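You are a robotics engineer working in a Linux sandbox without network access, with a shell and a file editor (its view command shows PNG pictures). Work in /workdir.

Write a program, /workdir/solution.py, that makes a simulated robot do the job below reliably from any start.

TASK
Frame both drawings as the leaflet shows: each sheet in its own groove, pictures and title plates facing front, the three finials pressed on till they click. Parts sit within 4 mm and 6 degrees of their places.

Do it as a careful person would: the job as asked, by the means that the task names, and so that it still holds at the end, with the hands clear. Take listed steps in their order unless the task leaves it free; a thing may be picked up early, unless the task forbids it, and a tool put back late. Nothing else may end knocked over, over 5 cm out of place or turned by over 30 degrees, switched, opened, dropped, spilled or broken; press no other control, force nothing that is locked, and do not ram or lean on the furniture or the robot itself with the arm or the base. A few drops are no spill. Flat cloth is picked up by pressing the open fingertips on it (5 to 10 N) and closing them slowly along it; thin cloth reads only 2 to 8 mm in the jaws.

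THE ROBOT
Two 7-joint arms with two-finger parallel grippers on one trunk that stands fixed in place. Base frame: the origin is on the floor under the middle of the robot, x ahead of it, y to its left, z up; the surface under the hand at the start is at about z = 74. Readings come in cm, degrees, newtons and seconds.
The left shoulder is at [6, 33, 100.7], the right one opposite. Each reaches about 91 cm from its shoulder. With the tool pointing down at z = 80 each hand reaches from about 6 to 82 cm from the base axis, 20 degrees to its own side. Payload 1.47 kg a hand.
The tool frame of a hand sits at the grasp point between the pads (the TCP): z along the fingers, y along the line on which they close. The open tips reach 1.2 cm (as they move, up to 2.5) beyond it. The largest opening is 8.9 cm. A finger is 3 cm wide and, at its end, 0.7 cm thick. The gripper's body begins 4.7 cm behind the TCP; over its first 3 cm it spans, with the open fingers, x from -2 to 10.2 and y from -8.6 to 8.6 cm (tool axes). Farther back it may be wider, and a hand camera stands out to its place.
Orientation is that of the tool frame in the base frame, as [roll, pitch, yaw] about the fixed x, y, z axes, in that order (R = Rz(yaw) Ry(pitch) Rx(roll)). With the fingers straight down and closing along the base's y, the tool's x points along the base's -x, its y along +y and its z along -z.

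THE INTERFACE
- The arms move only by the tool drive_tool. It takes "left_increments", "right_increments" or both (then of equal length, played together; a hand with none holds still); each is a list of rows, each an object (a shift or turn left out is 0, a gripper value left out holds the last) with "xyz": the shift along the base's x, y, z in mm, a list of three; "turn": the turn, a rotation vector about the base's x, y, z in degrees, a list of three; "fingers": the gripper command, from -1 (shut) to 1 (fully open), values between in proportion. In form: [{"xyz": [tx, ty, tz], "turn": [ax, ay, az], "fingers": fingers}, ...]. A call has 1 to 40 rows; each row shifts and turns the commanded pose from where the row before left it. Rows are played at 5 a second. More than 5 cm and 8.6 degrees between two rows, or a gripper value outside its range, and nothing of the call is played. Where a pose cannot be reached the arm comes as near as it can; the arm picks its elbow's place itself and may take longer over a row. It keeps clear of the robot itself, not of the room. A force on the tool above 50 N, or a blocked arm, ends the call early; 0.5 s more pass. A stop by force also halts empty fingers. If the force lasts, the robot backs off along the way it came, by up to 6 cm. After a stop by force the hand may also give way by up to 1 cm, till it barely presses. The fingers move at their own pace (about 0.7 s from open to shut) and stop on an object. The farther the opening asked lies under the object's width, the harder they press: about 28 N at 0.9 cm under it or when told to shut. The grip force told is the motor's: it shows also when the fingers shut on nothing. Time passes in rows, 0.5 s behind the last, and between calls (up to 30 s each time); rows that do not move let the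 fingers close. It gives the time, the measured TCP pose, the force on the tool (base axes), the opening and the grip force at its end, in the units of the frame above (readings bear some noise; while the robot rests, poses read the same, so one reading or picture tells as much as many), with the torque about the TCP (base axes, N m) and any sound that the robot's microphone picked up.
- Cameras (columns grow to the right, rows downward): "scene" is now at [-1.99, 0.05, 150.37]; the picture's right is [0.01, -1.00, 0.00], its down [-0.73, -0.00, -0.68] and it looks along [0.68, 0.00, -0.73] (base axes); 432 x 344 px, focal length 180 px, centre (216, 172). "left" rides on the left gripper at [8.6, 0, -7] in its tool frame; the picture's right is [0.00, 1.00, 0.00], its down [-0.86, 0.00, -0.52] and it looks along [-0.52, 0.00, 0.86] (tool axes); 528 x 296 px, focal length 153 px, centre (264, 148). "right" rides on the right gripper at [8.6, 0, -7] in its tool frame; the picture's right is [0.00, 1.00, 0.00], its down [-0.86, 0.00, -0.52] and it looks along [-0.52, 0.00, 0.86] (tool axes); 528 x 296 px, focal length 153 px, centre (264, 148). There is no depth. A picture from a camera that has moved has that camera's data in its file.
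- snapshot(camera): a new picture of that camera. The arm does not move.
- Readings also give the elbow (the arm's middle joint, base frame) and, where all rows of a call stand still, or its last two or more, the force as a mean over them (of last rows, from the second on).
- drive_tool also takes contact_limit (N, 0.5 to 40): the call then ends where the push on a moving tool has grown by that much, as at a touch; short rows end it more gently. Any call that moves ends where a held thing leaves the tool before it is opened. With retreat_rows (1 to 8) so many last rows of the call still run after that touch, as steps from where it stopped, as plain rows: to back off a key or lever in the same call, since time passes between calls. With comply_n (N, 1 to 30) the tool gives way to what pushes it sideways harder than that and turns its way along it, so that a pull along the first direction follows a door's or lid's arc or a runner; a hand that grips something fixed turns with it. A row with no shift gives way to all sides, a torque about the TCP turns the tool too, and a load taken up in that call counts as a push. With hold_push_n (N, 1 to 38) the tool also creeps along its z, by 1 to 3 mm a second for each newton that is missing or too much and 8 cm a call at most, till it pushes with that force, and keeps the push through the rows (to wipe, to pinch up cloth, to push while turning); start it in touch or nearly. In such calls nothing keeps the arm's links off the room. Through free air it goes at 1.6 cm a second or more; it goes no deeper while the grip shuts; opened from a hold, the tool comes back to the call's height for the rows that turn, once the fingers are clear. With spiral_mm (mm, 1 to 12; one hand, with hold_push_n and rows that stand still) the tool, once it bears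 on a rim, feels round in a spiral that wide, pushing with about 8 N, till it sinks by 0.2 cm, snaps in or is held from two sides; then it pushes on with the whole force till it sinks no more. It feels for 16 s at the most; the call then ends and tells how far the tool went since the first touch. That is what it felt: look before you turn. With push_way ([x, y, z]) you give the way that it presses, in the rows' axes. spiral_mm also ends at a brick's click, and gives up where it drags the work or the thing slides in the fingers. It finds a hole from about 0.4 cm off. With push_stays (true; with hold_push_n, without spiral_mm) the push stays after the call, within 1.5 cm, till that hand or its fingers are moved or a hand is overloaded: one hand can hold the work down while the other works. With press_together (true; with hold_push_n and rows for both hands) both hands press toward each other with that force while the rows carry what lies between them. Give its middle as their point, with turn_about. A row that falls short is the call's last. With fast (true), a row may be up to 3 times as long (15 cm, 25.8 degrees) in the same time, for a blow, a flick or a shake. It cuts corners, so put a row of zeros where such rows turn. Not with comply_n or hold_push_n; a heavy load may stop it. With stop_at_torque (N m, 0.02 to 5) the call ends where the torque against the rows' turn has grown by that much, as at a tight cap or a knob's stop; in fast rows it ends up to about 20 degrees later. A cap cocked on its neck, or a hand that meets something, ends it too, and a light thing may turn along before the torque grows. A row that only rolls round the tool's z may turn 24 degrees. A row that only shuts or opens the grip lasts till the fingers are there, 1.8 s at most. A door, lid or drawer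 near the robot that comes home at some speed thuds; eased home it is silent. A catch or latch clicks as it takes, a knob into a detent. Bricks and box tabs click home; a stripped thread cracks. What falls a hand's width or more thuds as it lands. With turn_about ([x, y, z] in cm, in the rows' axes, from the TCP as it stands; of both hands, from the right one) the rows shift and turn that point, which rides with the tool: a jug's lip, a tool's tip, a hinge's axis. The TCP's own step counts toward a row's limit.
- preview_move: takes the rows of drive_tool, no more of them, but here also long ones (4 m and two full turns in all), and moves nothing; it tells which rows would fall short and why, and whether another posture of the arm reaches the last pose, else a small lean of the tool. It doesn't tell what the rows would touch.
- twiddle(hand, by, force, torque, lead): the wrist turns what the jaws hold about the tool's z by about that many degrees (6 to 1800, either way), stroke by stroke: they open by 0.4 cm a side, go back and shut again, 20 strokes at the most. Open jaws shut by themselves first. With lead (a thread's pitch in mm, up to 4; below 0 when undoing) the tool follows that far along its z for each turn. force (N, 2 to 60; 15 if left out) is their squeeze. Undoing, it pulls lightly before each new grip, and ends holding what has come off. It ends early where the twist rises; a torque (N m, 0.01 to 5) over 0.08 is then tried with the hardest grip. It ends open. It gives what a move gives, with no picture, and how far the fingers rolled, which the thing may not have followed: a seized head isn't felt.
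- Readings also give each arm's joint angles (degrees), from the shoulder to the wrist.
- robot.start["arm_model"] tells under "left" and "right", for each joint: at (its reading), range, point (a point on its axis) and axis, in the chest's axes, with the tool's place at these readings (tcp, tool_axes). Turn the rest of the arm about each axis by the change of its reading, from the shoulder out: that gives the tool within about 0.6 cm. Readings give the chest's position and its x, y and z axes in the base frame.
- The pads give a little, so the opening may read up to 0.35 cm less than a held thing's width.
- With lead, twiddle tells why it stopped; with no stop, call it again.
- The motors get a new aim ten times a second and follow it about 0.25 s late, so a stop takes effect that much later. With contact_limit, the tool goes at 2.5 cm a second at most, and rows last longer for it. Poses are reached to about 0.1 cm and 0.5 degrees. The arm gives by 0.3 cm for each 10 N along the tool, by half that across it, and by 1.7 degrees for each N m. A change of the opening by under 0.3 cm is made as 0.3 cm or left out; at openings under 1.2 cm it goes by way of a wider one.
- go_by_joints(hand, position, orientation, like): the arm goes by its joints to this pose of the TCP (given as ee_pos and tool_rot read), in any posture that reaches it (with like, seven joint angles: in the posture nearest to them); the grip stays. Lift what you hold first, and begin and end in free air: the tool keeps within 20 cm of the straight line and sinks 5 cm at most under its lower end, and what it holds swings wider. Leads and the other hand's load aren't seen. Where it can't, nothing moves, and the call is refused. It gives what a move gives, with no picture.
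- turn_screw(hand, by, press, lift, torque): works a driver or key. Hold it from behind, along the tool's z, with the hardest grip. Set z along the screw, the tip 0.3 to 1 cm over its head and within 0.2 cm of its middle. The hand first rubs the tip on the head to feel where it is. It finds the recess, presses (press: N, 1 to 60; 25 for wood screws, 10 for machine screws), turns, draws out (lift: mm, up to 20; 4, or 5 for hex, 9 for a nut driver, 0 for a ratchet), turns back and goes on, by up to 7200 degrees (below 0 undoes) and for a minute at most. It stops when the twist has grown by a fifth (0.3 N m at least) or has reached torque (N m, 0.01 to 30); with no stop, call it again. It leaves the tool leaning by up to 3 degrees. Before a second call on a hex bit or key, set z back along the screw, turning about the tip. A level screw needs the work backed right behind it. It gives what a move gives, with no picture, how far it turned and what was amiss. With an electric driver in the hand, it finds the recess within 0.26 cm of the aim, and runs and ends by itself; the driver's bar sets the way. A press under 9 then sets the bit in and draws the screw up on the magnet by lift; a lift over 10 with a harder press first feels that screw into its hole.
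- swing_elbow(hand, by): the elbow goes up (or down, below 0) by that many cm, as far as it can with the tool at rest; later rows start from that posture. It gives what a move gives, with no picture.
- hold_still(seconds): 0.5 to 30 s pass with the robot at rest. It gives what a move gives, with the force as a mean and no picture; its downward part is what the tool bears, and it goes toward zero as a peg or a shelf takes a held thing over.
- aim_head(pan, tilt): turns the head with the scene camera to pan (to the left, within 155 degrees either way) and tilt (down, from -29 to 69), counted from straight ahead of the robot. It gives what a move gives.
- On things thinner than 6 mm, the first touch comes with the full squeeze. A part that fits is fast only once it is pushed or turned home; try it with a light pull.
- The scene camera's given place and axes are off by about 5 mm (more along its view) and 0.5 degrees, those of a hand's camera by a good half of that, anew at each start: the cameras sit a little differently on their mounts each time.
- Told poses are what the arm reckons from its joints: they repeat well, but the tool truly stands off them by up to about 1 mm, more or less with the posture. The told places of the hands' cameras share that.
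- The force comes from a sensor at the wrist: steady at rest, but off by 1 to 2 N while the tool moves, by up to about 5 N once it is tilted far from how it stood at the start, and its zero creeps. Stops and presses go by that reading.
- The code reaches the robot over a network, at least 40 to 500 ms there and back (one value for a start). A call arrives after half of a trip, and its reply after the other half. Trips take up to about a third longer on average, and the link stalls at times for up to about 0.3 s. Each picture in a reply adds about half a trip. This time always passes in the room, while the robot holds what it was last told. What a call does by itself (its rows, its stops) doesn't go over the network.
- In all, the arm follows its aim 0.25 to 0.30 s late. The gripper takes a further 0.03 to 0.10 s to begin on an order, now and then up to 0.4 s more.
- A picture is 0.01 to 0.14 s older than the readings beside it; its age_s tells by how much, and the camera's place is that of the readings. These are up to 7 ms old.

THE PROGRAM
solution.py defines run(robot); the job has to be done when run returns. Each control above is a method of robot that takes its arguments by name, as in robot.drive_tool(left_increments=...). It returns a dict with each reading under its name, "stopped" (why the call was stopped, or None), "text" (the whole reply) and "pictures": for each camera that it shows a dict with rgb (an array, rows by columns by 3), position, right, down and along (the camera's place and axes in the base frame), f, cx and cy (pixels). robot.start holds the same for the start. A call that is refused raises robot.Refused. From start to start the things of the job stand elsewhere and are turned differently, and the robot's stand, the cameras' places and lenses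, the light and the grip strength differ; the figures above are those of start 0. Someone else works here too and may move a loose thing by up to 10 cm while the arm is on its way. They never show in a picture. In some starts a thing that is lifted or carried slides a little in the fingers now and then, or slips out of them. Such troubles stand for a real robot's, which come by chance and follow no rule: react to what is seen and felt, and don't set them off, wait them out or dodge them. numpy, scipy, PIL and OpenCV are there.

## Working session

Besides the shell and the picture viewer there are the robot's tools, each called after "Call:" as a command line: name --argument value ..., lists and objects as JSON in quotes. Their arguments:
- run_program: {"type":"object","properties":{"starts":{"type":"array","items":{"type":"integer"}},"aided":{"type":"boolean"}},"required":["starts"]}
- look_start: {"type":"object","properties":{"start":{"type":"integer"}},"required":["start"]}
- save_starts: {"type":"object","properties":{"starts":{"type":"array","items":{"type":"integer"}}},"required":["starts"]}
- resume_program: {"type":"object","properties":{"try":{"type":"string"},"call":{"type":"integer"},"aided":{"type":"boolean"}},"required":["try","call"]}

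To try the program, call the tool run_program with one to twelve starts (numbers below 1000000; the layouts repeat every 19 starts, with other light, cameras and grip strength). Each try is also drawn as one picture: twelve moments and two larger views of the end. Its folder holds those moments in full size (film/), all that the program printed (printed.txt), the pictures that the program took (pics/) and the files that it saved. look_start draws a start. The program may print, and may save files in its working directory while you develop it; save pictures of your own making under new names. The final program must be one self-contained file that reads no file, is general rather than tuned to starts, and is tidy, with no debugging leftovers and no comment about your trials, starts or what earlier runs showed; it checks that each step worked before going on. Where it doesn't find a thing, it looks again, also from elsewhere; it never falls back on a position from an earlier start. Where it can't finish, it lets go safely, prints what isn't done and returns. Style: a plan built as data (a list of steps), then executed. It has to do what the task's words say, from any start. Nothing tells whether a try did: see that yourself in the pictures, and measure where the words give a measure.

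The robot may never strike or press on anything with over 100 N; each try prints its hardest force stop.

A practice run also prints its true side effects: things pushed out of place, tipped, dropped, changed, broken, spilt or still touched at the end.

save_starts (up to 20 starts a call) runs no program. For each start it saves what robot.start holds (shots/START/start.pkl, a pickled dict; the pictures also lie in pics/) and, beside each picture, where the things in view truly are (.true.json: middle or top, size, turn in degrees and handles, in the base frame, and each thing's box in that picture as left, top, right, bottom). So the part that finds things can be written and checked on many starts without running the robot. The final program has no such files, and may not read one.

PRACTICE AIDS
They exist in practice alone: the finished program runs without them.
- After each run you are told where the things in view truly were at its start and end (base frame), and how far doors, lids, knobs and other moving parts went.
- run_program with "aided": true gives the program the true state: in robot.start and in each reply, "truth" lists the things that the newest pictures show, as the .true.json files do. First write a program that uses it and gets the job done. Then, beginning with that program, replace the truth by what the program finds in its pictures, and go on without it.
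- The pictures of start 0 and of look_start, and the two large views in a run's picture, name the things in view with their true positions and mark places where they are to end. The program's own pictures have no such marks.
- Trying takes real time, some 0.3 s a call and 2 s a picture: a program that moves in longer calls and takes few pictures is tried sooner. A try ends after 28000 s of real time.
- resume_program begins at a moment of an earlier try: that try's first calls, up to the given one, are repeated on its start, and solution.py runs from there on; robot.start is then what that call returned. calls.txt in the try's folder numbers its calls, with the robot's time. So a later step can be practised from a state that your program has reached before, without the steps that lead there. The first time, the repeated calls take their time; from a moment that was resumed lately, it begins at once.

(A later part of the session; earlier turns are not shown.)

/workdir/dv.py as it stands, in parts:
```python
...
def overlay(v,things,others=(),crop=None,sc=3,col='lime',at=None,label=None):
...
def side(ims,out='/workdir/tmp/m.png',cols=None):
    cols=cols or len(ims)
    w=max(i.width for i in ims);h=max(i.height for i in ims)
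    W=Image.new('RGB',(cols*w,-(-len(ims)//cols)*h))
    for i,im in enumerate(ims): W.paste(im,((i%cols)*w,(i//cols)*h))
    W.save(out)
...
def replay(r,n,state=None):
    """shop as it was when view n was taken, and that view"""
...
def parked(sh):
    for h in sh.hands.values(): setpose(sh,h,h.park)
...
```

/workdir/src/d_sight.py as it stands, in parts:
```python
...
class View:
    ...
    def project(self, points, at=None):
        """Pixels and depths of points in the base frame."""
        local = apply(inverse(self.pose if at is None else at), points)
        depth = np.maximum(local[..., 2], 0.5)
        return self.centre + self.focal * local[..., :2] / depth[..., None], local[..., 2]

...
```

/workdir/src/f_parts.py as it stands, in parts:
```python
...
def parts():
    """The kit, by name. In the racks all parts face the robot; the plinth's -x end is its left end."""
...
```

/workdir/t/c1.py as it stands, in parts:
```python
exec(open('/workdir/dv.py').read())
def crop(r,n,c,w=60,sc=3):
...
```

Call:
run_program --starts '[47,48,49,50,51,52,53,56,57,58]' --aided true

```text
start 47: the program ran to its end; ended at 3864 s after 1284 calls; force stops 0; side effects: none; picture: runs/039_start47/film.png
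truly, at the start (base frame, cm): frame plinth middle [61.3, 0.5, 75.2], turned -178.0 degrees; end post middle [68.4, 24.0, 82.9], turned -92.0 degrees; middle post middle [68.2, 18.2, 82.9], turned -92.0 degrees; end post middle [61.6, -45.2, 82.5], turned -78.0 degrees; glazing pane middle [65.4, 34.1, 81.1], turned -92.0 degrees; window mount middle [60.7, 34.3, 81.2], turned -92.0 degrees; pot study middle [56.4, 34.5, 81.1], turned -92.0 degrees; backing board middle [69.8, 33.9, 81.1], turned -92.0 degrees; gold title plate middle [55.9, 24.5, 76.4], turned -92.0 degrees; glazing pane middle [65.5, -38.0, 81.1], turned -90.0 degrees; window mount middle [61.0, -37.9, 81.2], turned -90.0 degrees; leaf study middle [56.5, -38.0, 81.1], turned -90.0 degrees; backing board middle [70.0, -38.0, 81.1], turned -90.0 degrees; silver title plate middle [56.5, -28.0, 76.4], turned -90.0 degrees; top rail middle [67.0, -22.1, 77.2], turned 0.0 degrees; finial middle [61.6, 22.3, 76.7], turned -37.0 degrees
truly, at the end (base frame, cm): frame plinth middle [53.8, -2.0, 75.2], turned -93.0 degrees; end post middle [55.8, 10.2, 83.5], turned -93.0 degrees; middle post middle [55.2, -2.0, 83.5], turned -90.0 degrees; end post middle [54.7, -14.2, 83.5], turned 88.0 degrees; glazing pane middle [65.2, 35.3, 81.1], turned -82.0 degrees; window mount middle [55.2, 4.2, 83.2], turned -93.0 degrees; pot study middle [76.8, 6.0, 74.1], turned -51.0 degrees; backing board middle [56.4, 4.1, 83.2], turned -93.0 degrees; gold title plate middle [51.0, 4.3, 76.8], turned -93.0 degrees; glazing pane middle [67.0, -11.8, 75.3], turned -92.0 degrees; window mount middle [54.7, -8.1, 83.2], turned -93.0 degrees; leaf study middle [55.3, -8.1, 83.2], turned -93.0 degrees; backing board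 middle [63.6, -9.6, 75.5], turned -87.0 degrees; silver title plate middle [56.6, -28.0, 76.4], turned -90.0 degrees; top rail middle [83.0, -0.9, 74.8], turned -95.0 degrees; finial middle [55.2, -2.0, 92.7], turned -26.0 degrees
 the left drawing: there is no way to slide the left drawing
fit the left drawing: there is no way to slide the left drawing
fit the left drawing: there is no way to slide the left drawing
fit the left pane: forced
fit the left pane: there is no way to slide the left pane
fit the left pane: there is no way to slide the left pane
fit the right pane: forced
fit the right pane: there is no way to slide the right pane
fit the right pane: there is no way to slide the right pane
fit the left pane: there is no way to slide the left pane
fit the left pane: there is no way to slide the left pane
fit the left pane: there is no way to slide the left pane
fit the right pane: there is no way to slide the right pane
fit the right pane: there is no way to slide the right pane
fit the right pane: there is no way to slide the right pane
fit the top rail: forced
fit the top rail: the top rail cannot be taken as it lies
fit the top rail: the top rail does not come to lie well
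fit the top rail: there is no way to slide the top rail
fit the top rail: there is no way to slide the top rail
fit the right finial: forced
fit the left finial: the left finial is not where it was
fit the left finial: the left finial is not where it was
fit the left finial: the left finial is not where it was
fit the middle finial: forced
fit the middle finial: the left hand fell short of [67. 23. 83.]
fit the middle finial: the middle finial could not be gripped
fit the left finial: the left finial cannot be taken as it lies
fit the middle finial: the left hand fell short of [68. 22. 83.]
n run
    try: _run(robot)
         ~~~~^^^^^^^
  File "solution.py", line 2308, in run
    if step in waiting and attempt(shop, step):
                           ~~~~~~~^^^^^^^^^^^^
  File "solution.py", line 2437, in attempt
    ok=_attempt2(shop,step); _FAILS[step.words]=_FAILS.get(step.words,0)+(not ok)
  File "solution.py", line 2384, in attempt
    ok=_attempt(shop,step); _log('DONE' if ok else 'FAILED',step.words)
  File "solution.py", line 2291, in attempt
    step.action(shop, *step.arguments)
    ~~~~~~~~~~~^^^^^^^^^^^^^^^^^^^^^^^
  File "solution.py", line 2005, in fit_part
    locate(shop, part)
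    ~~~~~~^^^^^^^^^^^^
  File "solution.py", line 2443, in locate
    hand=shop.hands[part.side]; spot=part.last_seen[:3,3]; views=[shop.look('scene')]+overview(shop,hand,spot)
                                     ~~~~~~~~~~~~~~^^^^^^
TypeError: 'NoneType' object is not subscriptable

calls 1284 views 349 cpu 658

start 48: the program ran to its end; ended at 1845 s after 734 calls; force stops 0; side effects: fr finial2 on the floor; picture: runs/039_start48/film.png
truly, at the start (base frame, cm): frame plinth middle [66.5, 3.8, 75.2], turned 101.0 degrees; end post middle [68.7, 30.5, 82.9], turned -91.0 degrees; middle post middle [68.6, 24.7, 82.9], turned -91.0 degrees; end post middle [69.0, -23.0, 82.9], turned 90.0 degrees; glazing pane middle [65.3, 40.6, 81.1], turned -91.0 degrees; window mount middle [60.6, 40.6, 81.2], turned -91.0 degrees; pot study middle [56.3, 40.7, 81.1], turned -91.0 degrees; backing board middle [69.8, 40.5, 81.1], turned -91.0 degrees; gold title plate middle [56.2, 30.7, 76.4], turned -91.0 degrees; glazing pane middle [65.5, -33.0, 81.1], turned -90.0 degrees; window mount middle [60.8, -33.0, 81.2], turned -90.0 degrees; leaf study middle [56.5, -33.0, 81.1], turned -90.0 degrees; backing board middle [70.0, -33.0, 81.1], turned -90.0 degrees; silver title plate middle [56.5, -23.0, 76.4], turned -90.0 degrees; top rail middle [67.0, -17.1, 77.2], turned 0.0 degrees; finial middle [63.0, 30.2, 76.7], turned -9.0 degrees
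truly, at the end (base frame, cm): frame plinth middle [54.1, 3.8, 75.2], turned -93.0 degrees; end post middle [56.1, 15.8, 83.5], turned -93.0 degrees; middle post middle [55.5, 3.7, 83.5], turned -91.0 degrees; end post middle [54.8, -8.5, 83.5], turned 88.0 degrees; glazing pane middle [54.8, 9.8, 83.2], turned -93.0 degrees; window mount middle [55.4, 9.8, 83.2], turned -93.0 degrees; pot study middle [56.1, 9.8, 83.2], turned -93.0 degrees; gold title plate middle [51.2, 8.4, 77.5], turned -92.0 degrees; window mount middle [54.9, -2.5, 83.2], turned -93.0 degrees; leaf study middle [55.5, -2.5, 83.2], turned -93.0 degrees; backing board middle [77.2, -32.9, 75.9], turned -92.0 degrees; silver title plate middle [59.2, -21.9, 75.9], turned -67.0 degrees; top rail middle [55.5, 3.7, 90.6], turned -93.0 degrees; finial middle [55.5, 3.7, 92.7], turned -94.0 degrees
fit the right backing: forced
fit the right backing: there is no way to slide the right backing
fit the right backing: there is no way to slide the right backing
fit the right backing: there is no way to slide the right backing
fit the right backing: there is no way to slide the right backing
fit the right backing: there is no way to slide the right backing
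fit the right pane: forced
fit the right pane: there is no way to slide the right pane
fit the right pane: there is no way to slide the right pane
fit the right pane: there is no way to slide the right pane
fit the right pane: there is no way to slide the right pane
fit the right pane: there is no way to slide the right pane
fit the top rail: forced
fit the right finial: the right hand lost what it held
fit the right finial: the right finial is not to be found
fit the right finial: the right finial is not to be found
fit the left finial: forced
fit the right finial: the right finial is not to be found
fit the right finial: the right finial is not to be found
fit the right finial: the right finial is not to be found
fit the left title plate: forced
fit the right title plate: forced
The frame is built.
calls 734 views 256 cpu 437

start 49: the program ran to its end; ended at 3414 s after 1133 calls; force stops 0; side effects: none; picture: runs/039_start49/film.png
truly, at the start (base frame, cm): frame plinth middle [65.9, 0.1, 75.2], turned -152.0 degrees; end post middle [68.0, 28.2, 82.9], turned -94.0 degrees; middle post middle [67.6, 22.5, 82.9], turned -94.0 degrees; end post middle [69.0, -23.0, 82.9], turned 90.0 degrees; glazing pane middle [65.1, 38.5, 81.1], turned -94.0 degrees; window mount middle [60.8, 38.7, 81.2], turned -94.0 degrees; pot study middle [56.2, 39.0, 81.1], turned -94.0 degrees; backing board middle [69.6, 38.2, 81.1], turned -94.0 degrees; gold title plate middle [55.5, 29.1, 76.4], turned -94.0 degrees; glazing pane middle [65.5, -33.0, 81.1], turned -90.0 degrees; window mount middle [60.8, -33.0, 81.2], turned -90.0 degrees; leaf study middle [56.5, -33.0, 81.1], turned -90.0 degrees; backing board middle [70.0, -33.0, 81.1],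 turned -90.0 degrees; silver title plate middle [56.5, -23.0, 76.4], turned -90.0 degrees; top rail middle [67.0, -17.1, 77.2], turned 0.0 degrees; finial middle [61.4, 31.0, 76.7], turned 28.0 degrees
truly, at the end (base frame, cm): frame plinth middle [54.3, 2.7, 75.2], turned -91.0 degrees; end post middle [55.9, 14.8, 83.5], turned -91.0 degrees; middle post middle [55.8, 2.7, 83.5], turned -91.0 degrees; end post middle [55.6, -9.5, 83.5], turned 89.0 degrees; glazing pane middle [54.9, 8.8, 83.2], turned -90.0 degrees; window mount middle [50.8, 29.1, 75.7], turned -92.0 degrees; pot study middle [68.4, 0.0, 74.1], turned -91.0 degrees; backing board middle [56.7, 8.7, 83.2], turned -90.0 degrees; gold title plate middle [48.2, 15.3, 75.6], turned 138.0 degrees; glazing pane middle [65.2, -17.5, 78.2], turned 141.0 degrees; window mount middle [55.4, -3.4, 83.2], turned -91.0 degrees; leaf study middle [56.0, -3.4, 83.2], turned -91.0 degrees; silver title plate middle [56.5, -23.0, 76.4], turned -90.0 degrees; top rail middle [67.0, -17.1, 77.2], turned 0.0 degrees; finial middle [55.9, 14.8, 92.7], turned 112.0 degrees; finial middle [53.4, 1.2, 77.3], turned 5.0 degrees
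fit the left post: forced
fit the left drawing: forced
fit the left drawing: the left drawing could not be raised
fit the left drawing: there is no way to slide the left drawing
fit the left drawing: there is no way to slide the left drawing
fit the left drawing: there is no way to slide the left drawing
fit the left drawing: there is no way to slide the left drawing
fit the left mount: forced
fit the left mount: the left mount cannot be moved as it lies
fit the left mount: the left mount cannot be moved as it lies
fit the left pane: the plinth is not where it was
fit the right pane: forced
fit the right pane: there is no way to slide the right pane
fit the right pane: there is no way to slide the right pane
fit the right pane: there is no way to slide the right pane
fit the right pane: there is no way to slide the right pane
fit the right pane: there is no way to slide the right pane
fit the top rail: the top rail could not be gripped
fit the top rail: the top rail could not be gripped
fit the top rail: the top rail could not be gripped
fit the top rail: the top rail could not be gripped
fit the top rail: the top rail could not be gripped
fit the top rail: the top rail could not be gripped
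fit the right finial: the right finial could not be gripped
fit the right finial: the right finial could not be gripped
fit the right finial: the right finial could not be gripped
fit the middle finial: forced
fit the middle finial: the middle finial cannot be taken as it lies
fit the right finial: the right finial could not be gripped
fit the right finial: the right finial could not be gripped
fit the right finial: the right finial could not be gripped
fit the middle finial: there is no way to slide the middle finial
fit the middle finial: there is no way to slide the middle finial
fit the middle finial: there is no way to slide the middle finial
fit the left title plate: forced
fit the right title plate: the right title plate could not be gripped
fit the right title plate: the right title plate could not be gripped
fit the right title plate: the right title plate could not be gripped
fit the right title plate: the right title plate is not to be found
fit the right title plate: the right title plate is not to be found
fit the right title plate: the right title plate is not to be found
The frame is built.
calls 1133 views 421 cpu 1022

start 50: the program ran to its end; ended at 2810 s after 947 calls; force stops 0; side effects: none; picture: runs/039_start50/film.png
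truly, at the start (base frame, cm): frame plinth middle [59.9, 6.3, 75.2], turned 3.0 degrees; end post middle [64.0, 24.0, 82.9], turned -90.0 degrees; middle post middle [64.0, 18.2, 82.9], turned -90.0 degrees; end post middle [64.1, -30.1, 82.9], turned 91.0 degrees; glazing pane middle [60.5, 34.0, 81.1], turned -90.0 degrees; window mount middle [55.8, 34.0, 81.2], turned -90.0 degrees; pot study middle [51.5, 34.0, 81.1], turned -90.0 degrees; backing board middle [65.0, 34.0, 81.1], turned -90.0 degrees; gold title plate middle [51.5, 24.0, 76.4], turned -90.0 degrees; glazing pane middle [60.8, -40.2, 81.1], turned -89.0 degrees; window mount middle [56.1, -40.3, 81.2], turned -89.0 degrees; leaf study middle [51.8, -40.4, 81.1], turned -89.0 degrees; backing board middle [65.3, -40.1, 81.1], turned -89.0 degrees; silver title plate middle [51.6, -30.4, 76.4], turned -89.0 degrees; top rail middle [62.0, -24.3, 77.2], turned 1.0 degrees; finial middle [57.0, 24.0, 77.3], turned -90.0 degrees
truly, at the end (base frame, cm): frame plinth middle [54.6, -1.2, 75.2], turned -87.0 degrees; end post middle [55.4, 11.0, 83.5], turned -87.0 degrees; middle post middle [56.1, -1.1, 83.5], turned -87.0 degrees; end post middle [56.7, -13.4, 83.5], turned 93.0 degrees; glazing pane middle [60.8, 33.9, 81.1], turned -90.0 degrees; window mount middle [55.4, 5.0, 83.2], turned -87.0 degrees; pot study middle [56.1, 5.0, 83.2], turned -87.0 degrees; gold title plate middle [51.2, 4.7, 76.8], turned -87.0 degrees; glazing pane middle [55.5, -7.2, 83.2], turned -87.0 degrees; window mount middle [56.1, -7.1, 83.2], turned -87.0 degrees; leaf study middle [45.5, -40.6, 75.4], turned -89.0 degrees; backing board middle [57.3, -7.1, 83.2], turned -87.0 degrees; silver title plate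 middle [51.8, -7.5, 76.8], turned -87.0 degrees; top rail middle [56.1, -1.1, 90.6], turned -87.0 degrees; finial middle [55.4, 11.0, 92.7], turned -117.0 degrees; finial middle [56.1, -1.1, 92.7], turned -120.0 degrees
fit the right drawing: forced
fit the right drawing: the right drawing does not come to lie well
fit the right drawing: the right drawing does not come to lie well
fit the right drawing: the right drawing does not come to lie well
fit the right drawing: the right drawing does not come to lie well
fit the right drawing: the right drawing does not come to lie well
fit the left pane: forced
fit the left pane: there is no way to slide the left pane
fit the left pane: there is no way to slide the left pane
fit the left pane: there is no way to slide the left pane
fit the left pane: there is no way to slide the left pane
fit the left pane: there is no way to slide the left pane
fit the middle finial: forced
fit the left title plate: forced
fit the right title plate: the right hand does not get out of the way
fit the right title plate: the right hand fell short of [48. -9. 84.]
n run
    try: _run(robot)
         ~~~~^^^^^^^
  File "solution.py", line 2308, in run
    if step in waiting and attempt(shop, step):
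                           ~~~~~~~^^^^^^^^^^^^
  File "solution.py", line 2437, in attempt
    ok=_attempt2(shop,step); _FAILS[step.words]=_FAILS.get(step.words,0)+(not ok)
  File "solution.py", line 2384, in attempt
    ok=_attempt(shop,step); _log('DONE' if ok else 'FAILED',step.words)
  File "solution.py", line 2291, in attempt
    step.action(shop, *step.arguments)
    ~~~~~~~~~~~^^^^^^^^^^^^^^^^^^^^^^^
  File "solution.py", line 2005, in fit_part
    locate(shop, part)
    ~~~~~~^^^^^^^^^^^^
  File "solution.py", line 2443, in locate
    hand=shop.hands[part.side]; spot=part.last_seen[:3,3]; views=[shop.look('scene')]+overview(shop,hand,spot)
                                     ~~~~~~~~~~~~~~^^^^^^
TypeError: 'NoneType' object is not subscriptable

calls 947 views 277 cpu 786

start 51: the program ran to its end; ended at 2289 s after 1026 calls; force stops 0; side effects: none; picture: runs/039_start51/film.png
truly, at the start (base frame, cm): frame plinth middle [57.0, 4.3, 75.2], turned -8.0 degrees; end post middle [64.0, 24.0, 82.9], turned -90.0 degrees; middle post middle [64.0, 18.2, 82.9], turned -90.0 degrees; end post middle [64.0, -28.0, 82.9], turned 90.0 degrees; glazing pane middle [60.5, 34.0, 81.1], turned -90.0 degrees; window mount middle [55.8, 34.0, 81.2], turned -90.0 degrees; pot study middle [51.5, 34.0, 81.1], turned -90.0 degrees; backing board middle [65.0, 34.0, 81.1], turned -90.0 degrees; gold title plate middle [51.5, 24.0, 76.4], turned -90.0 degrees; glazing pane middle [60.5, -38.0, 81.1], turned -90.0 degrees; window mount middle [55.8, -38.0, 81.2], turned -90.0 degrees; leaf study middle [51.5, -38.0, 81.1], turned -90.0 degrees; backing board middle [65.0, -38.0, 81.1], turned -90.0 degrees; silver title plate middle [51.5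, -28.0, 76.4], turned -90.0 degrees; top rail middle [62.0, -22.1, 77.2], turned 0.0 degrees; finial middle [56.7, 22.6, 76.7], turned 49.0 degrees
truly, at the end (base frame, cm): frame plinth middle [52.1, -2.0, 75.2], turned -87.0 degrees; end post middle [52.9, 10.2, 83.5], turned -89.0 degrees; middle post middle [53.5, -2.0, 83.5], turned -87.0 degrees; end post middle [54.0, -14.2, 83.5], turned 92.0 degrees; glazing pane middle [52.2, 4.2, 83.2], turned -87.0 degrees; window mount middle [52.8, 4.1, 83.2], turned -87.0 degrees; pot study middle [53.5, 4.2, 83.2], turned -87.0 degrees; gold title plate middle [50.0, 3.6, 76.6], turned -86.0 degrees; glazing pane middle [52.8, -8.2, 83.2], turned -87.0 degrees; window mount middle [53.5, -8.1, 83.2], turned -87.0 degrees; leaf study middle [54.1, -8.1, 83.2], turned -87.0 degrees; silver title plate middle [51.6, -27.4, 77.8], turned -180.0 degrees; top rail middle [53.5, -2.0, 90.6], turned -87.0 degrees; finial middle [52.9, 10.2, 92.7], turned -107.0 degrees; finial middle [53.5, -2.0, 92.7], turned -177.0 degrees
fit the right post: forced
fit the right backing: forced
fit the left drawing: forced
fit the left drawing: the left drawing does not go in
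fit the left drawing: the left drawing does not go in
fit the right drawing: forced
fit the right drawing: the right drawing does not come to lie well
fit the left mount: forced
fit the top rail: forced
fit the top rail: the top rail cannot be taken as it lies
fit the left finial: the left hand finds no way to [36. 32. 81.]
fit the left finial: the left hand finds no way to [36. 32. 81.]
fit the left finial: the left hand finds no way to [36. 32. 81.]
fit the left title plate: forced
fit the right title plate: forced
The frame is built.
calls 1026 views 249 cpu 440

start 52: the program ran to its end; ended at 3626 s after 1221 calls; force stops 0; side effects: none; picture: runs/039_start52/film.png
truly, at the start (base frame, cm): frame plinth middle [59.7, -3.0, 75.2], turned 8.0 degrees; end post middle [63.3, 24.7, 82.9], turned -93.0 degrees; middle post middle [62.9, 19.0, 82.9], turned -93.0 degrees; end post middle [62.7, -28.5, 82.9], turned 94.0 degrees; glazing pane middle [60.4, 34.9, 81.1], turned -93.0 degrees; window mount middle [55.7, 35.2, 81.2], turned -93.0 degrees; pot study middle [51.4, 35.5, 81.1], turned -93.0 degrees; backing board middle [64.9, 34.7, 81.1], turned -93.0 degrees; gold title plate middle [50.8, 25.5, 76.4], turned -93.0 degrees; glazing pane middle [60.0, -38.7, 81.1], turned -86.0 degrees; window mount middle [55.3, -39.1, 81.2], turned -86.0 degrees; leaf study middle [51.0, -39.4, 81.1], turned -86.0 degrees; backing board middle [64.5, -38.4, 81.1], turned -86.0 degrees; silver title plate middle [50.3, -29.4, 76.4], turned -86.0 degrees; top rail middle [60.3, -22.8, 77.2], turned 4.0 degrees; finial middle [58.0, 23.9, 76.7], turned -136.0 degrees
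truly, at the end (base frame, cm): frame plinth middle [51.1, -1.9, 75.2], turned -88.0 degrees; end post middle [52.0, 10.3, 83.5], turned -88.0 degrees; middle post middle [52.5, -1.9, 83.5], turned -88.0 degrees; end post middle [52.9, -14.1, 83.5], turned 92.0 degrees; glazing pane middle [55.7, 36.1, 75.9], turned -102.0 degrees; window mount middle [52.0, 4.2, 83.2], turned -88.0 degrees; pot study middle [52.6, 4.3, 83.2], turned -88.0 degrees; gold title plate middle [43.2, 8.4, 74.1], turned -176.0 degrees; glazing pane middle [51.8, -8.0, 83.2], turned -88.0 degrees; window mount middle [63.8, -39.6, 81.2], turned -81.0 degrees; leaf study middle [49.1, -38.1, 75.0], turned 17.0 degrees; backing board middle [53.7, -7.9, 83.2], turned -88.0 degrees; silver title plate middle [48.2, -8.1, 76.8], turned -88.0 degrees; top rail middle [52.5, -1.8, 90.6], turned -88.0 degrees; right frame board middle [68.5, -32.7, 75.3], turned -81.0 degrees; left frame board middle [61.5, 28.9, 75.2], turned -93.0 degrees
fit the right drawing: forced
fit the right drawing: the right drawing is not to be found
fit the right drawing: the right drawing is not to be found
fit the right drawing: there is no way to slide the right drawing
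fit the right drawing: there is no way to slide the right drawing
fit the right drawing: the right drawing is not to be found
fit the right mount: the right mount could not be gripped
fit the right mount: the right mount could not be gripped
fit the right mount: the right mount could not be gripped
fit the right mount: the right mount is not to be found
fit the right mount: the right mount could not be gripped
fit the right mount: the right mount could not be gripped
fit the left pane: forced
fit the left pane: there is no way to slide the left pane
fit the left pane: there is no way to slide the left pane
fit the right pane: the plinth is not where it was
fit the left pane: there is no way to slide the left pane
fit the left pane: there is no way to slide the left pane
fit the left pane: there is no way to slide the left pane
fit the right finial: the right finial could not be gripped
fit the middle finial: forced
fit the middle finial: the middle finial is not to be found
fit the middle finial: the middle finial is not to be found
fit the middle finial: the middle finial is not to be found
fit the middle finial: the middle finial is not to be found
fit the middle finial: the middle finial is not to be found
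fit the left title plate: forced
n run
    try: _run(robot)
         ~~~~^^^^^^^
  File "solution.py", line 2308, in run
    if step in waiting and attempt(shop, step):
                           ~~~~~~~^^^^^^^^^^^^
  File "solution.py", line 2437, in attempt
    ok=_attempt2(shop,step); _FAILS[step.words]=_FAILS.get(step.words,0)+(not ok)
  File "solution.py", line 2384, in attempt
    ok=_attempt(shop,step); _log('DONE' if ok else 'FAILED',step.words)
  File "solution.py", line 2291, in attempt
    step.action(shop, *step.arguments)
    ~~~~~~~~~~~^^^^^^^^^^^^^^^^^^^^^^^
  File "solution.py", line 2005, in fit_part
    locate(shop, part)
    ~~~~~~^^^^^^^^^^^^
  File "solution.py", line 2443, in locate
    hand=shop.hands[part.side]; spot=part.last_seen[:3,3]; views=[shop.look('scene')]+overview(shop,hand,spot)
                                     ~~~~~~~~~~~~~~^^^^^^
TypeError: 'NoneType' object is not subscriptable

calls 1221 views 450 cpu 1132

start 53: the program ran to its end; ended at 3566 s after 1147 calls; force stops 0; side effects: fr finial1 on the floor; picture: runs/039_start53/film.png
truly, at the start (base frame, cm): frame plinth middle [57.7, -5.6, 75.2], turned -17.0 degrees; end post middle [63.9, 27.1, 82.9], turned -88.0 degrees; middle post middle [64.2, 21.3, 82.9], turned -88.0 degrees; end post middle [63.2, -29.5, 82.9], turned 93.0 degrees; glazing pane middle [60.1, 37.0, 81.1], turned -88.0 degrees; window mount middle [55.4, 36.8, 81.2], turned -88.0 degrees; pot study middle [51.1, 36.6, 81.1], turned -88.0 degrees; backing board middle [64.6, 37.1, 81.1], turned -88.0 degrees; gold title plate middle [51.5, 26.6, 76.4], turned -88.0 degrees; glazing pane middle [60.2, -39.7, 81.1], turned -87.0 degrees; window mount middle [55.5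, -39.9, 81.2], turned -87.0 degrees; leaf study middle [51.2, -40.1, 81.1], turned -87.0 degrees; backing board middle [64.7, -39.4, 81.1], turned -87.0 degrees; silver title plate middle [50.7, -30.1, 76.4], turned -87.0 degrees; top rail middle [60.9, -23.7, 77.2], turned 3.0 degrees; finial middle [58.5, 28.5, 76.7], turned 38.0 degrees
truly, at the end (base frame, cm): frame plinth middle [51.3, -1.1, 75.2], turned -88.0 degrees; end post middle [52.3, 11.1, 83.5], turned -88.0 degrees; middle post middle [52.7, -1.1, 83.5], turned -90.0 degrees; end post middle [53.1, -13.3, 83.5], turned 92.0 degrees; glazing pane middle [45.1, 30.6, 75.3], turned 178.0 degrees; window mount middle [52.2, 5.0, 83.2], turned -88.0 degrees; pot study middle [52.8, 5.0, 83.2], turned -88.0 degrees; gold title plate middle [47.9, 4.9, 76.8], turned -88.0 degrees; glazing pane middle [51.9, -7.2, 83.2], turned 92.0 degrees; window mount middle [49.4, -40.0, 75.9], turned -91.0 degrees; leaf study middle [53.2, -7.2, 83.2], turned -88.0 degrees; silver title plate middle [43.1, -9.8, 74.1], turned -10.0 degrees; top rail middle [52.7, -1.1, 90.6], turned -88.0 degrees; finial middle [52.7, -1.1, 92.7], turned 135.0 degrees; finial middle [53.1, -13.3, 92.7], turned -73.0 degrees
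fit the right mount: forced
fit the right mount: the right mount does not come to lie well
fit the right mount: the right mount does not come to lie well
fit the right mount: the right mount does not come to lie well
fit the right mount: the right mount does not come to lie well
fit the right mount: the right mount does not come to lie well
fit the left pane: forced
fit the left pane: there is no way to slide the left pane
fit the left pane: there is no way to slide the left pane
fit the right pane: forced
fit the right pane: the right pane could not be raised
fit the left pane: there is no way to slide the left pane
fit the left pane: there is no way to slide the left pane
fit the left pane: there is no way to slide the left pane
fit the left finial: forced
fit the left finial: the left finial is not to be found
fit the left finial: the left finial is not to be found
fit the left finial: the left finial is not to be found
fit the left finial: the left finial is not to be found
fit the left finial: the left finial is not to be found
fit the left title plate: forced
fit the right title plate: forced
The frame is built.
calls 1147 views 373 cpu 1035

start 56: the program ran to its end; ended at 2449 s after 818 calls; force stops 0; side effects: none; picture: runs/039_start56/film.png
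truly, at the start (base frame, cm): frame plinth middle [60.9, 2.1, 75.2], turned -62.0 degrees; end post middle [64.0, 29.0, 82.9], turned -90.0 degrees; middle post middle [55.5, 47.7, 82.6], turned 56.0 degrees; end post middle [63.9, -25.0, 82.9], turned 89.0 degrees; glazing pane middle [60.5, 39.0, 81.1], turned -90.0 degrees; window mount middle [55.8, 39.0, 81.2], turned -90.0 degrees; pot study middle [51.5, 39.0, 81.1], turned -90.0 degrees; backing board middle [65.0, 39.0, 81.1], turned -90.0 degrees; gold title plate middle [51.5, 29.0, 76.4], turned -90.0 degrees; glazing pane middle [60.2, -35.0, 81.1], turned -91.0 degrees; window mount middle [55.6, -34.9, 81.2], turned -91.0 degrees; leaf study middle [51.2, -34.8, 81.1], turned -91.0 degrees; backing board middle [64.7, -35.1, 81.1], turned -91.0 degrees; silver title plate middle [51.4, -24.8, 76.4], turned -91.0 degrees; top rail middle [62.0, -19.1, 77.2], turned -1.0 degrees; finial middle [58.9, 27.6, 76.7], turned 29.0 degrees
truly, at the end (base frame, cm): frame plinth middle [51.8, 2.0, 75.2], turned -89.0 degrees; end post middle [53.0, 14.2, 83.5], turned -89.0 degrees; middle post middle [53.2, 2.0, 83.5], turned -89.0 degrees; end post middle [53.5, -10.2, 83.5], turned 91.0 degrees; glazing pane middle [60.2, 39.0, 81.1], turned -90.0 degrees; window mount middle [49.5, 39.0, 75.9], turned -91.0 degrees; pot study middle [61.3, 25.7, 77.7], turned -1.0 degrees; backing board middle [62.6, 39.0, 81.8], turned -90.0 degrees; gold title plate middle [44.4, 0.6, 74.1], turned 99.0 degrees; glazing pane middle [52.4, -4.1, 83.2], turned -89.0 degrees; window mount middle [53.1, -4.1, 83.2], turned -89.0 degrees; leaf study middle [53.7, -4.0, 83.2], turned -89.0 degrees; silver title plate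 middle [48.7, -4.2, 76.8], turned -89.0 degrees; top rail middle [53.3, 2.0, 90.6], turned -89.0 degrees; finial middle [53.5, -10.2, 92.7], turned -89.0 degrees
set the plinth ready: the plinth is not where it was
fit the left backing: forced
fit the left backing: there is no way to slide the left backing
fit the left backing: there is no way to slide the left backing
fit the left backing: there is no way to slide the left backing
fit the left backing: there is no way to slide the left backing
fit the left backing: there is no way to slide the left backing
fit the left drawing: forced
fit the left drawing: the left hand does not get out of the way
fit the left drawing: there is no way to slide the left drawing
fit the left drawing: there is no way to slide the left drawing
fit the left drawing: there is no way to slide the left drawing
fit the left drawing: there is no way to slide the left drawing
fit the left mount: forced
fit the left mount: the left mount does not come to lie well
fit the left mount: the left mount does not come to lie well
fit the left mount: the left mount does not come to lie well
fit the left mount: the left mount does not come to lie well
fit the left mount: the left mount does not come to lie well
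fit the left pane: the left pane cannot be taken as it lies
fit the left pane: the left pane cannot be taken as it lies
fit the top rail: forced
fit the top rail: the top rail cannot be taken as it lies
fit the left finial: the left finial cannot be taken as it lies
fit the middle finial: the middle finial cannot be taken as it lies
fit the left finial: there is no way to slide the left finial
fit the left finial: there is no way to slide the left finial
fit the left finial: there is no way to slide the left finial
fit the middle finial: the middle finial cannot be taken as it lies
fit the left title plate: forced
fit the right title plate: forced
The frame is built.
calls 818 views 238 cpu 568

start 57: the program ran to its end; ended at 3608 s after 1194 calls; force stops 0; side effects: none; picture: runs/039_start57/film.png
truly, at the start (base frame, cm): frame plinth middle [64.2, 3.3, 75.2], turned -112.0 degrees; end post middle [69.0, 29.0, 82.9], turned -90.0 degrees; middle post middle [69.0, 23.2, 82.9], turned -90.0 degrees; end post middle [66.8, -41.7, 82.6], turned -72.0 degrees; glazing pane middle [65.5, 39.0, 81.1], turned -90.0 degrees; window mount middle [60.8, 39.0, 81.2], turned -90.0 degrees; pot study middle [56.5, 39.0, 81.1], turned -90.0 degrees; backing board middle [70.0, 39.0, 81.1], turned -90.0 degrees; gold title plate middle [56.5, 29.0, 76.4], turned -90.0 degrees; glazing pane middle [65.5, -33.0, 81.1], turned -90.0 degrees; window mount middle [60.8, -33.0, 81.2], turned -90.0 degrees; leaf study middle [56.5, -33.0, 81.1], turned -90.0 degrees; backing board middle [70.0, -33.0, 81.1], turned -90.0 degrees; silver title plate middle [56.5, -23.0, 76.4], turned -90.0 degrees; top rail middle [67.0, -17.1, 77.2], turned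 0.0 degrees; finial middle [62.0, 29.0, 77.3], turned -90.0 degrees
truly, at the end (base frame, cm): frame plinth middle [54.3, 7.0, 75.2], turned -91.0 degrees; end post middle [56.0, 19.1, 83.5], turned -91.0 degrees; middle post middle [55.6, 6.9, 83.5], turned -92.0 degrees; end post middle [55.4, -5.2, 83.5], turned 89.0 degrees; glazing pane middle [66.5, 41.1, 75.9], turned -2.0 degrees; window mount middle [55.5, 13.0, 83.2], turned -92.0 degrees; pot study middle [56.1, 13.0, 83.2], turned -92.0 degrees; gold title plate middle [56.2, 30.0, 76.4], turned -92.0 degrees; glazing pane middle [53.3, -37.3, 77.0], turned -158.0 degrees; window mount middle [55.2, 0.9, 83.2], turned -91.0 degrees; leaf study middle [35.0, -10.9, 74.1], turned -102.0 degrees; backing board middle [56.4, 0.8, 83.2], turned -91.0 degrees; silver title plate middle [32.1, -52.2, 74.1], turned 88.0 degrees; top rail middle [55.7, 7.0, 90.6], turned -92.0 degrees; finial middle [56.0, 19.1, 92.7], turned -97.0 degrees; finial middle [55.6, 6.9, 92.7], turned -106.0 degrees
set the plinth ready: the plinth is not where it was
set the plinth ready: the plinth could not be gripped
fit the left backing: the left hand lost what it held
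fit the right backing: the right hand lost what it held
fit the right drawing: forced
fit the right drawing: the right drawing does not come to lie well
fit the right drawing: the right drawing does not come to lie well
fit the right drawing: the right drawing does not come to lie well
fit the right drawing: the right drawing does not come to lie well
fit the right drawing: the right drawing does not come to lie well
fit the left mount: forced
fit the left pane: forced
fit the left pane: there is no way to slide the left pane
fit the left pane: there is no way to slide the left pane
fit the right pane: forced
fit the left pane: there is no way to slide the left pane
fit the left pane: there is no way to slide the left pane
fit the left pane: there is no way to slide the left pane
fit the right finial: the right hand fell short of [ 61. -25.  83.]
fit the right finial: the right hand fell short of [ 54. -27.  83.]
fit the right finial: the left hand fell short of [ 52. -20.  84.]
fit the left finial: forced
fit the right finial: the right finial is not where it was
fit the right finial: the right finial is not to be found
fit the right finial: the right finial could not be gripped
fit the left title plate: the left hand finds no way to [55. 30. 88.]
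fit the left title plate: forced
fit the right title plate: the right rack is not where it was
fit the right title plate: the right rack is not where it was
fit the right title plate: the right rack is not where it was
fit the right title plate: the right hand lost what it held
fit the right title plate: the right rack is not where it was
fit the right title plate: the right rack is not where it was
The frame is built.
calls 1194 views 343 cpu 778

start 58: the program ran to its end; ended at 2003 s after 749 calls; force stops 0; side effects: none; picture: runs/039_start58/film.png
truly, at the start (base frame, cm): frame plinth middle [64.6, -6.8, 75.2], turned -65.0 degrees; end post middle [64.0, 19.0, 82.9], turned -90.0 degrees; middle post middle [64.0, 13.2, 82.9], turned -90.0 degrees; end post middle [64.0, -33.0, 82.9], turned 90.0 degrees; glazing pane middle [60.5, 29.0, 81.1], turned -90.0 degrees; window mount middle [55.8, 29.0, 81.2], turned -90.0 degrees; pot study middle [51.5, 29.0, 81.1], turned -90.0 degrees; backing board middle [65.0, 29.0, 81.1], turned -90.0 degrees; gold title plate middle [51.5, 19.0, 76.4], turned -90.0 degrees; glazing pane middle [60.5, -43.0, 81.1], turned -90.0 degrees; window mount middle [55.8, -43.0, 81.2], turned -90.0 degrees; leaf study middle [51.5, -43.0, 81.1], turned -90.0 degrees; backing board middle [65.0, -43.0, 81.1], turned -90.0 degrees; silver title plate middle [51.5, -33.0, 76.4], turned -90.0 degrees; top rail middle [62.0, -27.1, 77.2], turned 0.0 degrees; finial middle [57.0, 19.0, 77.3], turned -90.0 degrees
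truly, at the end (base frame, cm): frame plinth middle [52.2, -7.3, 75.2], turned -82.0 degrees; end post middle [51.9, 5.0, 83.5], turned -82.0 degrees; middle post middle [53.6, -7.1, 83.5], turned 98.0 degrees; end post middle [55.2, -19.2, 83.5], turned 98.0 degrees; glazing pane middle [51.8, -1.2, 83.2], turned -82.0 degrees; window mount middle [52.4, -1.1, 83.2], turned -82.0 degrees; pot study middle [53.0, -1.0, 83.2], turned -82.0 degrees; backing board middle [53.6, -0.9, 83.2], turned 98.0 degrees; gold title plate middle [45.0, -4.4, 74.1], turned -80.0 degrees; glazing pane middle [61.0, -43.1, 81.1], turned -90.0 degrees; window mount middle [54.1, -13.2, 83.2], turned -82.0 degrees; leaf study middle [54.7, -13.1, 83.2], turned -82.0 degrees; silver title plate middle [49.9, -19.3, 77.8], turned -84.0 degrees; top rail middle [64.0, -5.2, 74.6], turned -81.0 degrees; finial middle [51.9, 5.0, 92.7], turned -143.0 degrees; blue drape middle [61.4, 51.4, 75.8], its own corners [[58.1, 52.7, 74.1], [51.6, 45.3, 75.9], [67.4, 50.2, 74.1], [63.4, 59.7, 74.1]], 28% lying open
set the plinth ready: the plinth is not where it was
fit the middle post: forced
fit the left backing: forced
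fit the left backing: the left backing could not be raised
fit the right backing: forced
fit the right pane: forced
fit the right pane: there is no way to slide the right pane
fit the right pane: there is no way to slide the right pane
fit the right pane: there is no way to slide the right pane
fit the right pane: there is no way to slide the right pane
fit the right pane: there is no way to slide the right pane
fit the top rail: forced
fit the top rail: the top rail cannot be taken as it lies
fit the top rail: the plinth is not where it was
fit the right finial: forced
fit the left title plate: forced
fit the right title plate: forced
The frame is built.
calls 749 views 218 cpu 347
```

```bash
cd /workdir && echo "print=_log" >> tmp/stress.py && cat > cases.py <<'E'
import sys,re,glob
pat=sys.argv[2] if len(sys.argv)>2 else '.'
for d in sorted(glob.glob(f'/workdir/runs/{sys.argv[1]}*')):
    L=open(d+'/log.txt').read().split('\n')
    for i,l in enumerate(L):
        m=re.match(r'RELEASED (.*?) \d',l)
        if not m or not re.search(pat,m[1]): continue
        name=m[1]; o=[]; c=None
        for x in L[i+1:]:
            if x.startswith('STEP') and c is None: c=x.split()[-1]
            if x.startswith(('DONE','FAILED')): o.append(x.split()[0]); break
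            if x.startswith(' hunt') and not o: o.append('h'+x.split()[3])
            if x.startswith(' inspect'): o.append('I' if 'True' in x else 'i-'); 
            if x.startswith(' inspect') and 'True' in x and len(o)<4: o.append(re.sub(r'\s+',' ',x.split('err')[-1].split('] yaw')[0]+'] t'+x.split('tilt ')[-1].split()[0]) if 'err' in x else '?')
            if x.startswith(' choose_carry') and 'False [' != x[14:21]: o.append('stop' if ' True ' in x else 'C')
            if x.startswith(' drag'): o.append('drag')
            if x.startswith(' !drag'): o.append('nodrag')
            if x.startswith(' insert'): o.append('ins')
            if x.startswith(' !insert'): o.append('noins')
        s=' '.join(o); s=re.sub(r'((?:I )+(?:drag|nodrag|stop) )\1+',r'\1* ',s)
        print(d.split('start')[-1],name.replace('left ','l').replace('right ','r'),c,s[:150])
E
python3 cases.py 039 'backing|drawing|mount|pane'
```

```text
47 rbacking c231 h0.87 I  [-0.08 -0.09 0.22] t100 drag I drag * FAILED
47 ldrawing c607 h0.95 I  [-0.04 0.06 0. ] t85 nodrag I nodrag FAILED
47 rdrawing c638 h0.91 I  [-0.12 -0.03 0.19] t91 drag I drag I I drag I ins DONE
47 lpane c811 h0.86 I  [ -9.9 -30.08 2.1 ] t3 nodrag I nodrag FAILED
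47 rpane c843 h0.86 I  [-12. 3.31 7.89] t80 nodrag I nodrag FAILED
48 rbacking c137 h0.89 I  [-0.04 0.08 0.12] t90 nodrag I nodrag FAILED
48 rpane c296 h0.89 I  [-1.42 9.78 -0.14] t28 nodrag I nodrag FAILED
49 ldrawing c200 h0.91 I  [-0.2 -0.15 0.12] t110 drag I drag I I drag * I nodrag FAILED
49 lmount c335 h0.85 I  [-0.21 -0.21 -0.01] t103 nodrag FAILED
49 rpane c414 h0.86 I  [ 0.64 -12.34 -0.07] t0 nodrag I nodrag FAILED
50 rdrawing c179 h0.81 I  [0.01 0.06 0.11] t100 drag I drag * FAILED
50 lpane c702 h0.90 I  [ -8.07 -30.7 2.13] t3 nodrag I nodrag FAILED
51 rbacking c152 h0.76 I  [-0.06 0. 0.1 ] t7 C ins DONE
51 ldrawing c197 h0.90 I  [-0.08 0.03 0.02] t14 C noins noins FAILED
51 rdrawing c427 h0.89 I  [-0.11 0.06 0.12] t100 drag I drag * I I drag I ins DONE
51 lmount c692 h0.68 I  [0.18 0.01 0.05] t3 C ins DONE
52 rdrawing c171 h0.67 i- i- i- i- i- i- FAILED
52 lpane c608 h0.87 I  [ -3.34 -31.9 7.51] t90 nodrag I nodrag FAILED
53 rmount c213 h0.84 I  [-0.08 -0. 0.06] t90 drag I drag * FAILED
53 lpane c555 h0.92 I  [ 6.93 -26.24 7.73] t90 nodrag I nodrag FAILED
53 rpane c587 h0.71 I  [-0.11 -0.08 0.02] t99 drag I drag I I ins DONE
56 lbacking c119 h0.71 I  [-0.01 -0.17 -0.02] t21 nodrag I nodrag FAILED
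56 ldrawing c189 h0.86 I  [-0. -0.14 0.02] t90 stop I nodrag FAILED
56 lmount c270 h0.88 I  [ 0.02 -0.15 0.05] t90 drag I drag * FAILED
57 rdrawing c248 h0.96 I  [-0.16 0. 0.23] t106 drag I drag * FAILED
57 lmount c726 h0.58 I  [ 0.22 -0.02 0.03] t3 C ins DONE
57 lpane c797 h0.92 I  [-10.17 -32.6 7.21] t90 nodrag I nodrag FAILED
57 rpane c828 h0.90 I  [-9.25 29.64 1.29] t16 drag I DONE
58 lbacking c137 h0.94 I  [ 0.14 -0.13 0.08] t90 drag I drag I I ins DONE
58 rbacking c217 h0.92 I  [ 0.11 -0.06 0.06] t90 drag I drag I ins DONE
58 rpane c400 h0.92 I  [ 2.11 -12.15 -0.07] t0 nodrag I nodrag FAILED
```

```bash
cd /workdir && cat > t/cs.py <<'E'
exec(open('/workdir/dv.py').read())
import re
def cases(run,pat='.'):
    out=[]
    for d in sorted(glob.glob(f'/workdir/runs/{run}*')):
        L=open(d+'/log.txt').read().split('\n')
        for i,l in enumerate(L):
            m=re.match(r'RELEASED (.*?) \d',l)
            if not m or not re.search(pat,m[1]): continue
            views=[];after=None;seen=False;ok=None;c=None
            for x in L[i+1:]:
                if x.startswith('STEP') and c is None: c=int(x.split()[-1][1:])
                v=re.match(r'   c\d+ view (\d+) (\w+)',x)
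                if v and not seen and c is not None: views.append((int(v[1]),v[2]))
                if v and seen and after is None: after=int(v[1])
                if x.startswith(' inspect') and 'True' in x: seen=True
                if x.startswith(('DONE','FAILED')) and ok is None: ok=x.startswith('DONE')
                if ok is not None and (after or not seen): break
            out.append(dict(run=d.split('/')[-1],name=m[1],views=views,after=after,ok=ok,call=c))
    return out
def scene_of(c):
    sh,_=replay(c['run'],c['after'] or c['views'][-1][0]); parked(sh); return sh,sh.parts[c['name']]
def tile(c,k=1,w=110,h=80,sc=1.45):
    sh,p=scene_of(c); n=c['views'][min(k,len(c['views'])-1)][0]; v=replay(c['run'],n)[1]
    mid=p.middle if p.known else p.last_seen[:3,3]*(1,1,0)+77*Z
    x,y=np.clip(v.project(mid)[0],(w,h),v.size-(w,h)).astype(int)
    return overlay(v,[p.placed] if p.known else [],[],(x-w,y-h,x+w,y+h),sc,label=f"{c['run'][-2:]} {c['name']} {'ok' if c['ok'] else 'FAIL'}")
E
cat > t/c3.py <<'E'
exec(open('/workdir/t/cs.py').read())
C=[c for c in cases('039','backing|drawing|mount|pane') if not c['ok'] or (c['run'][-2:],c['name'])==('57','right pane')]
side([tile(c,2) for c in C],cols=4); print(len(C))
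E
./py t/c3.py
```

```text
23
```

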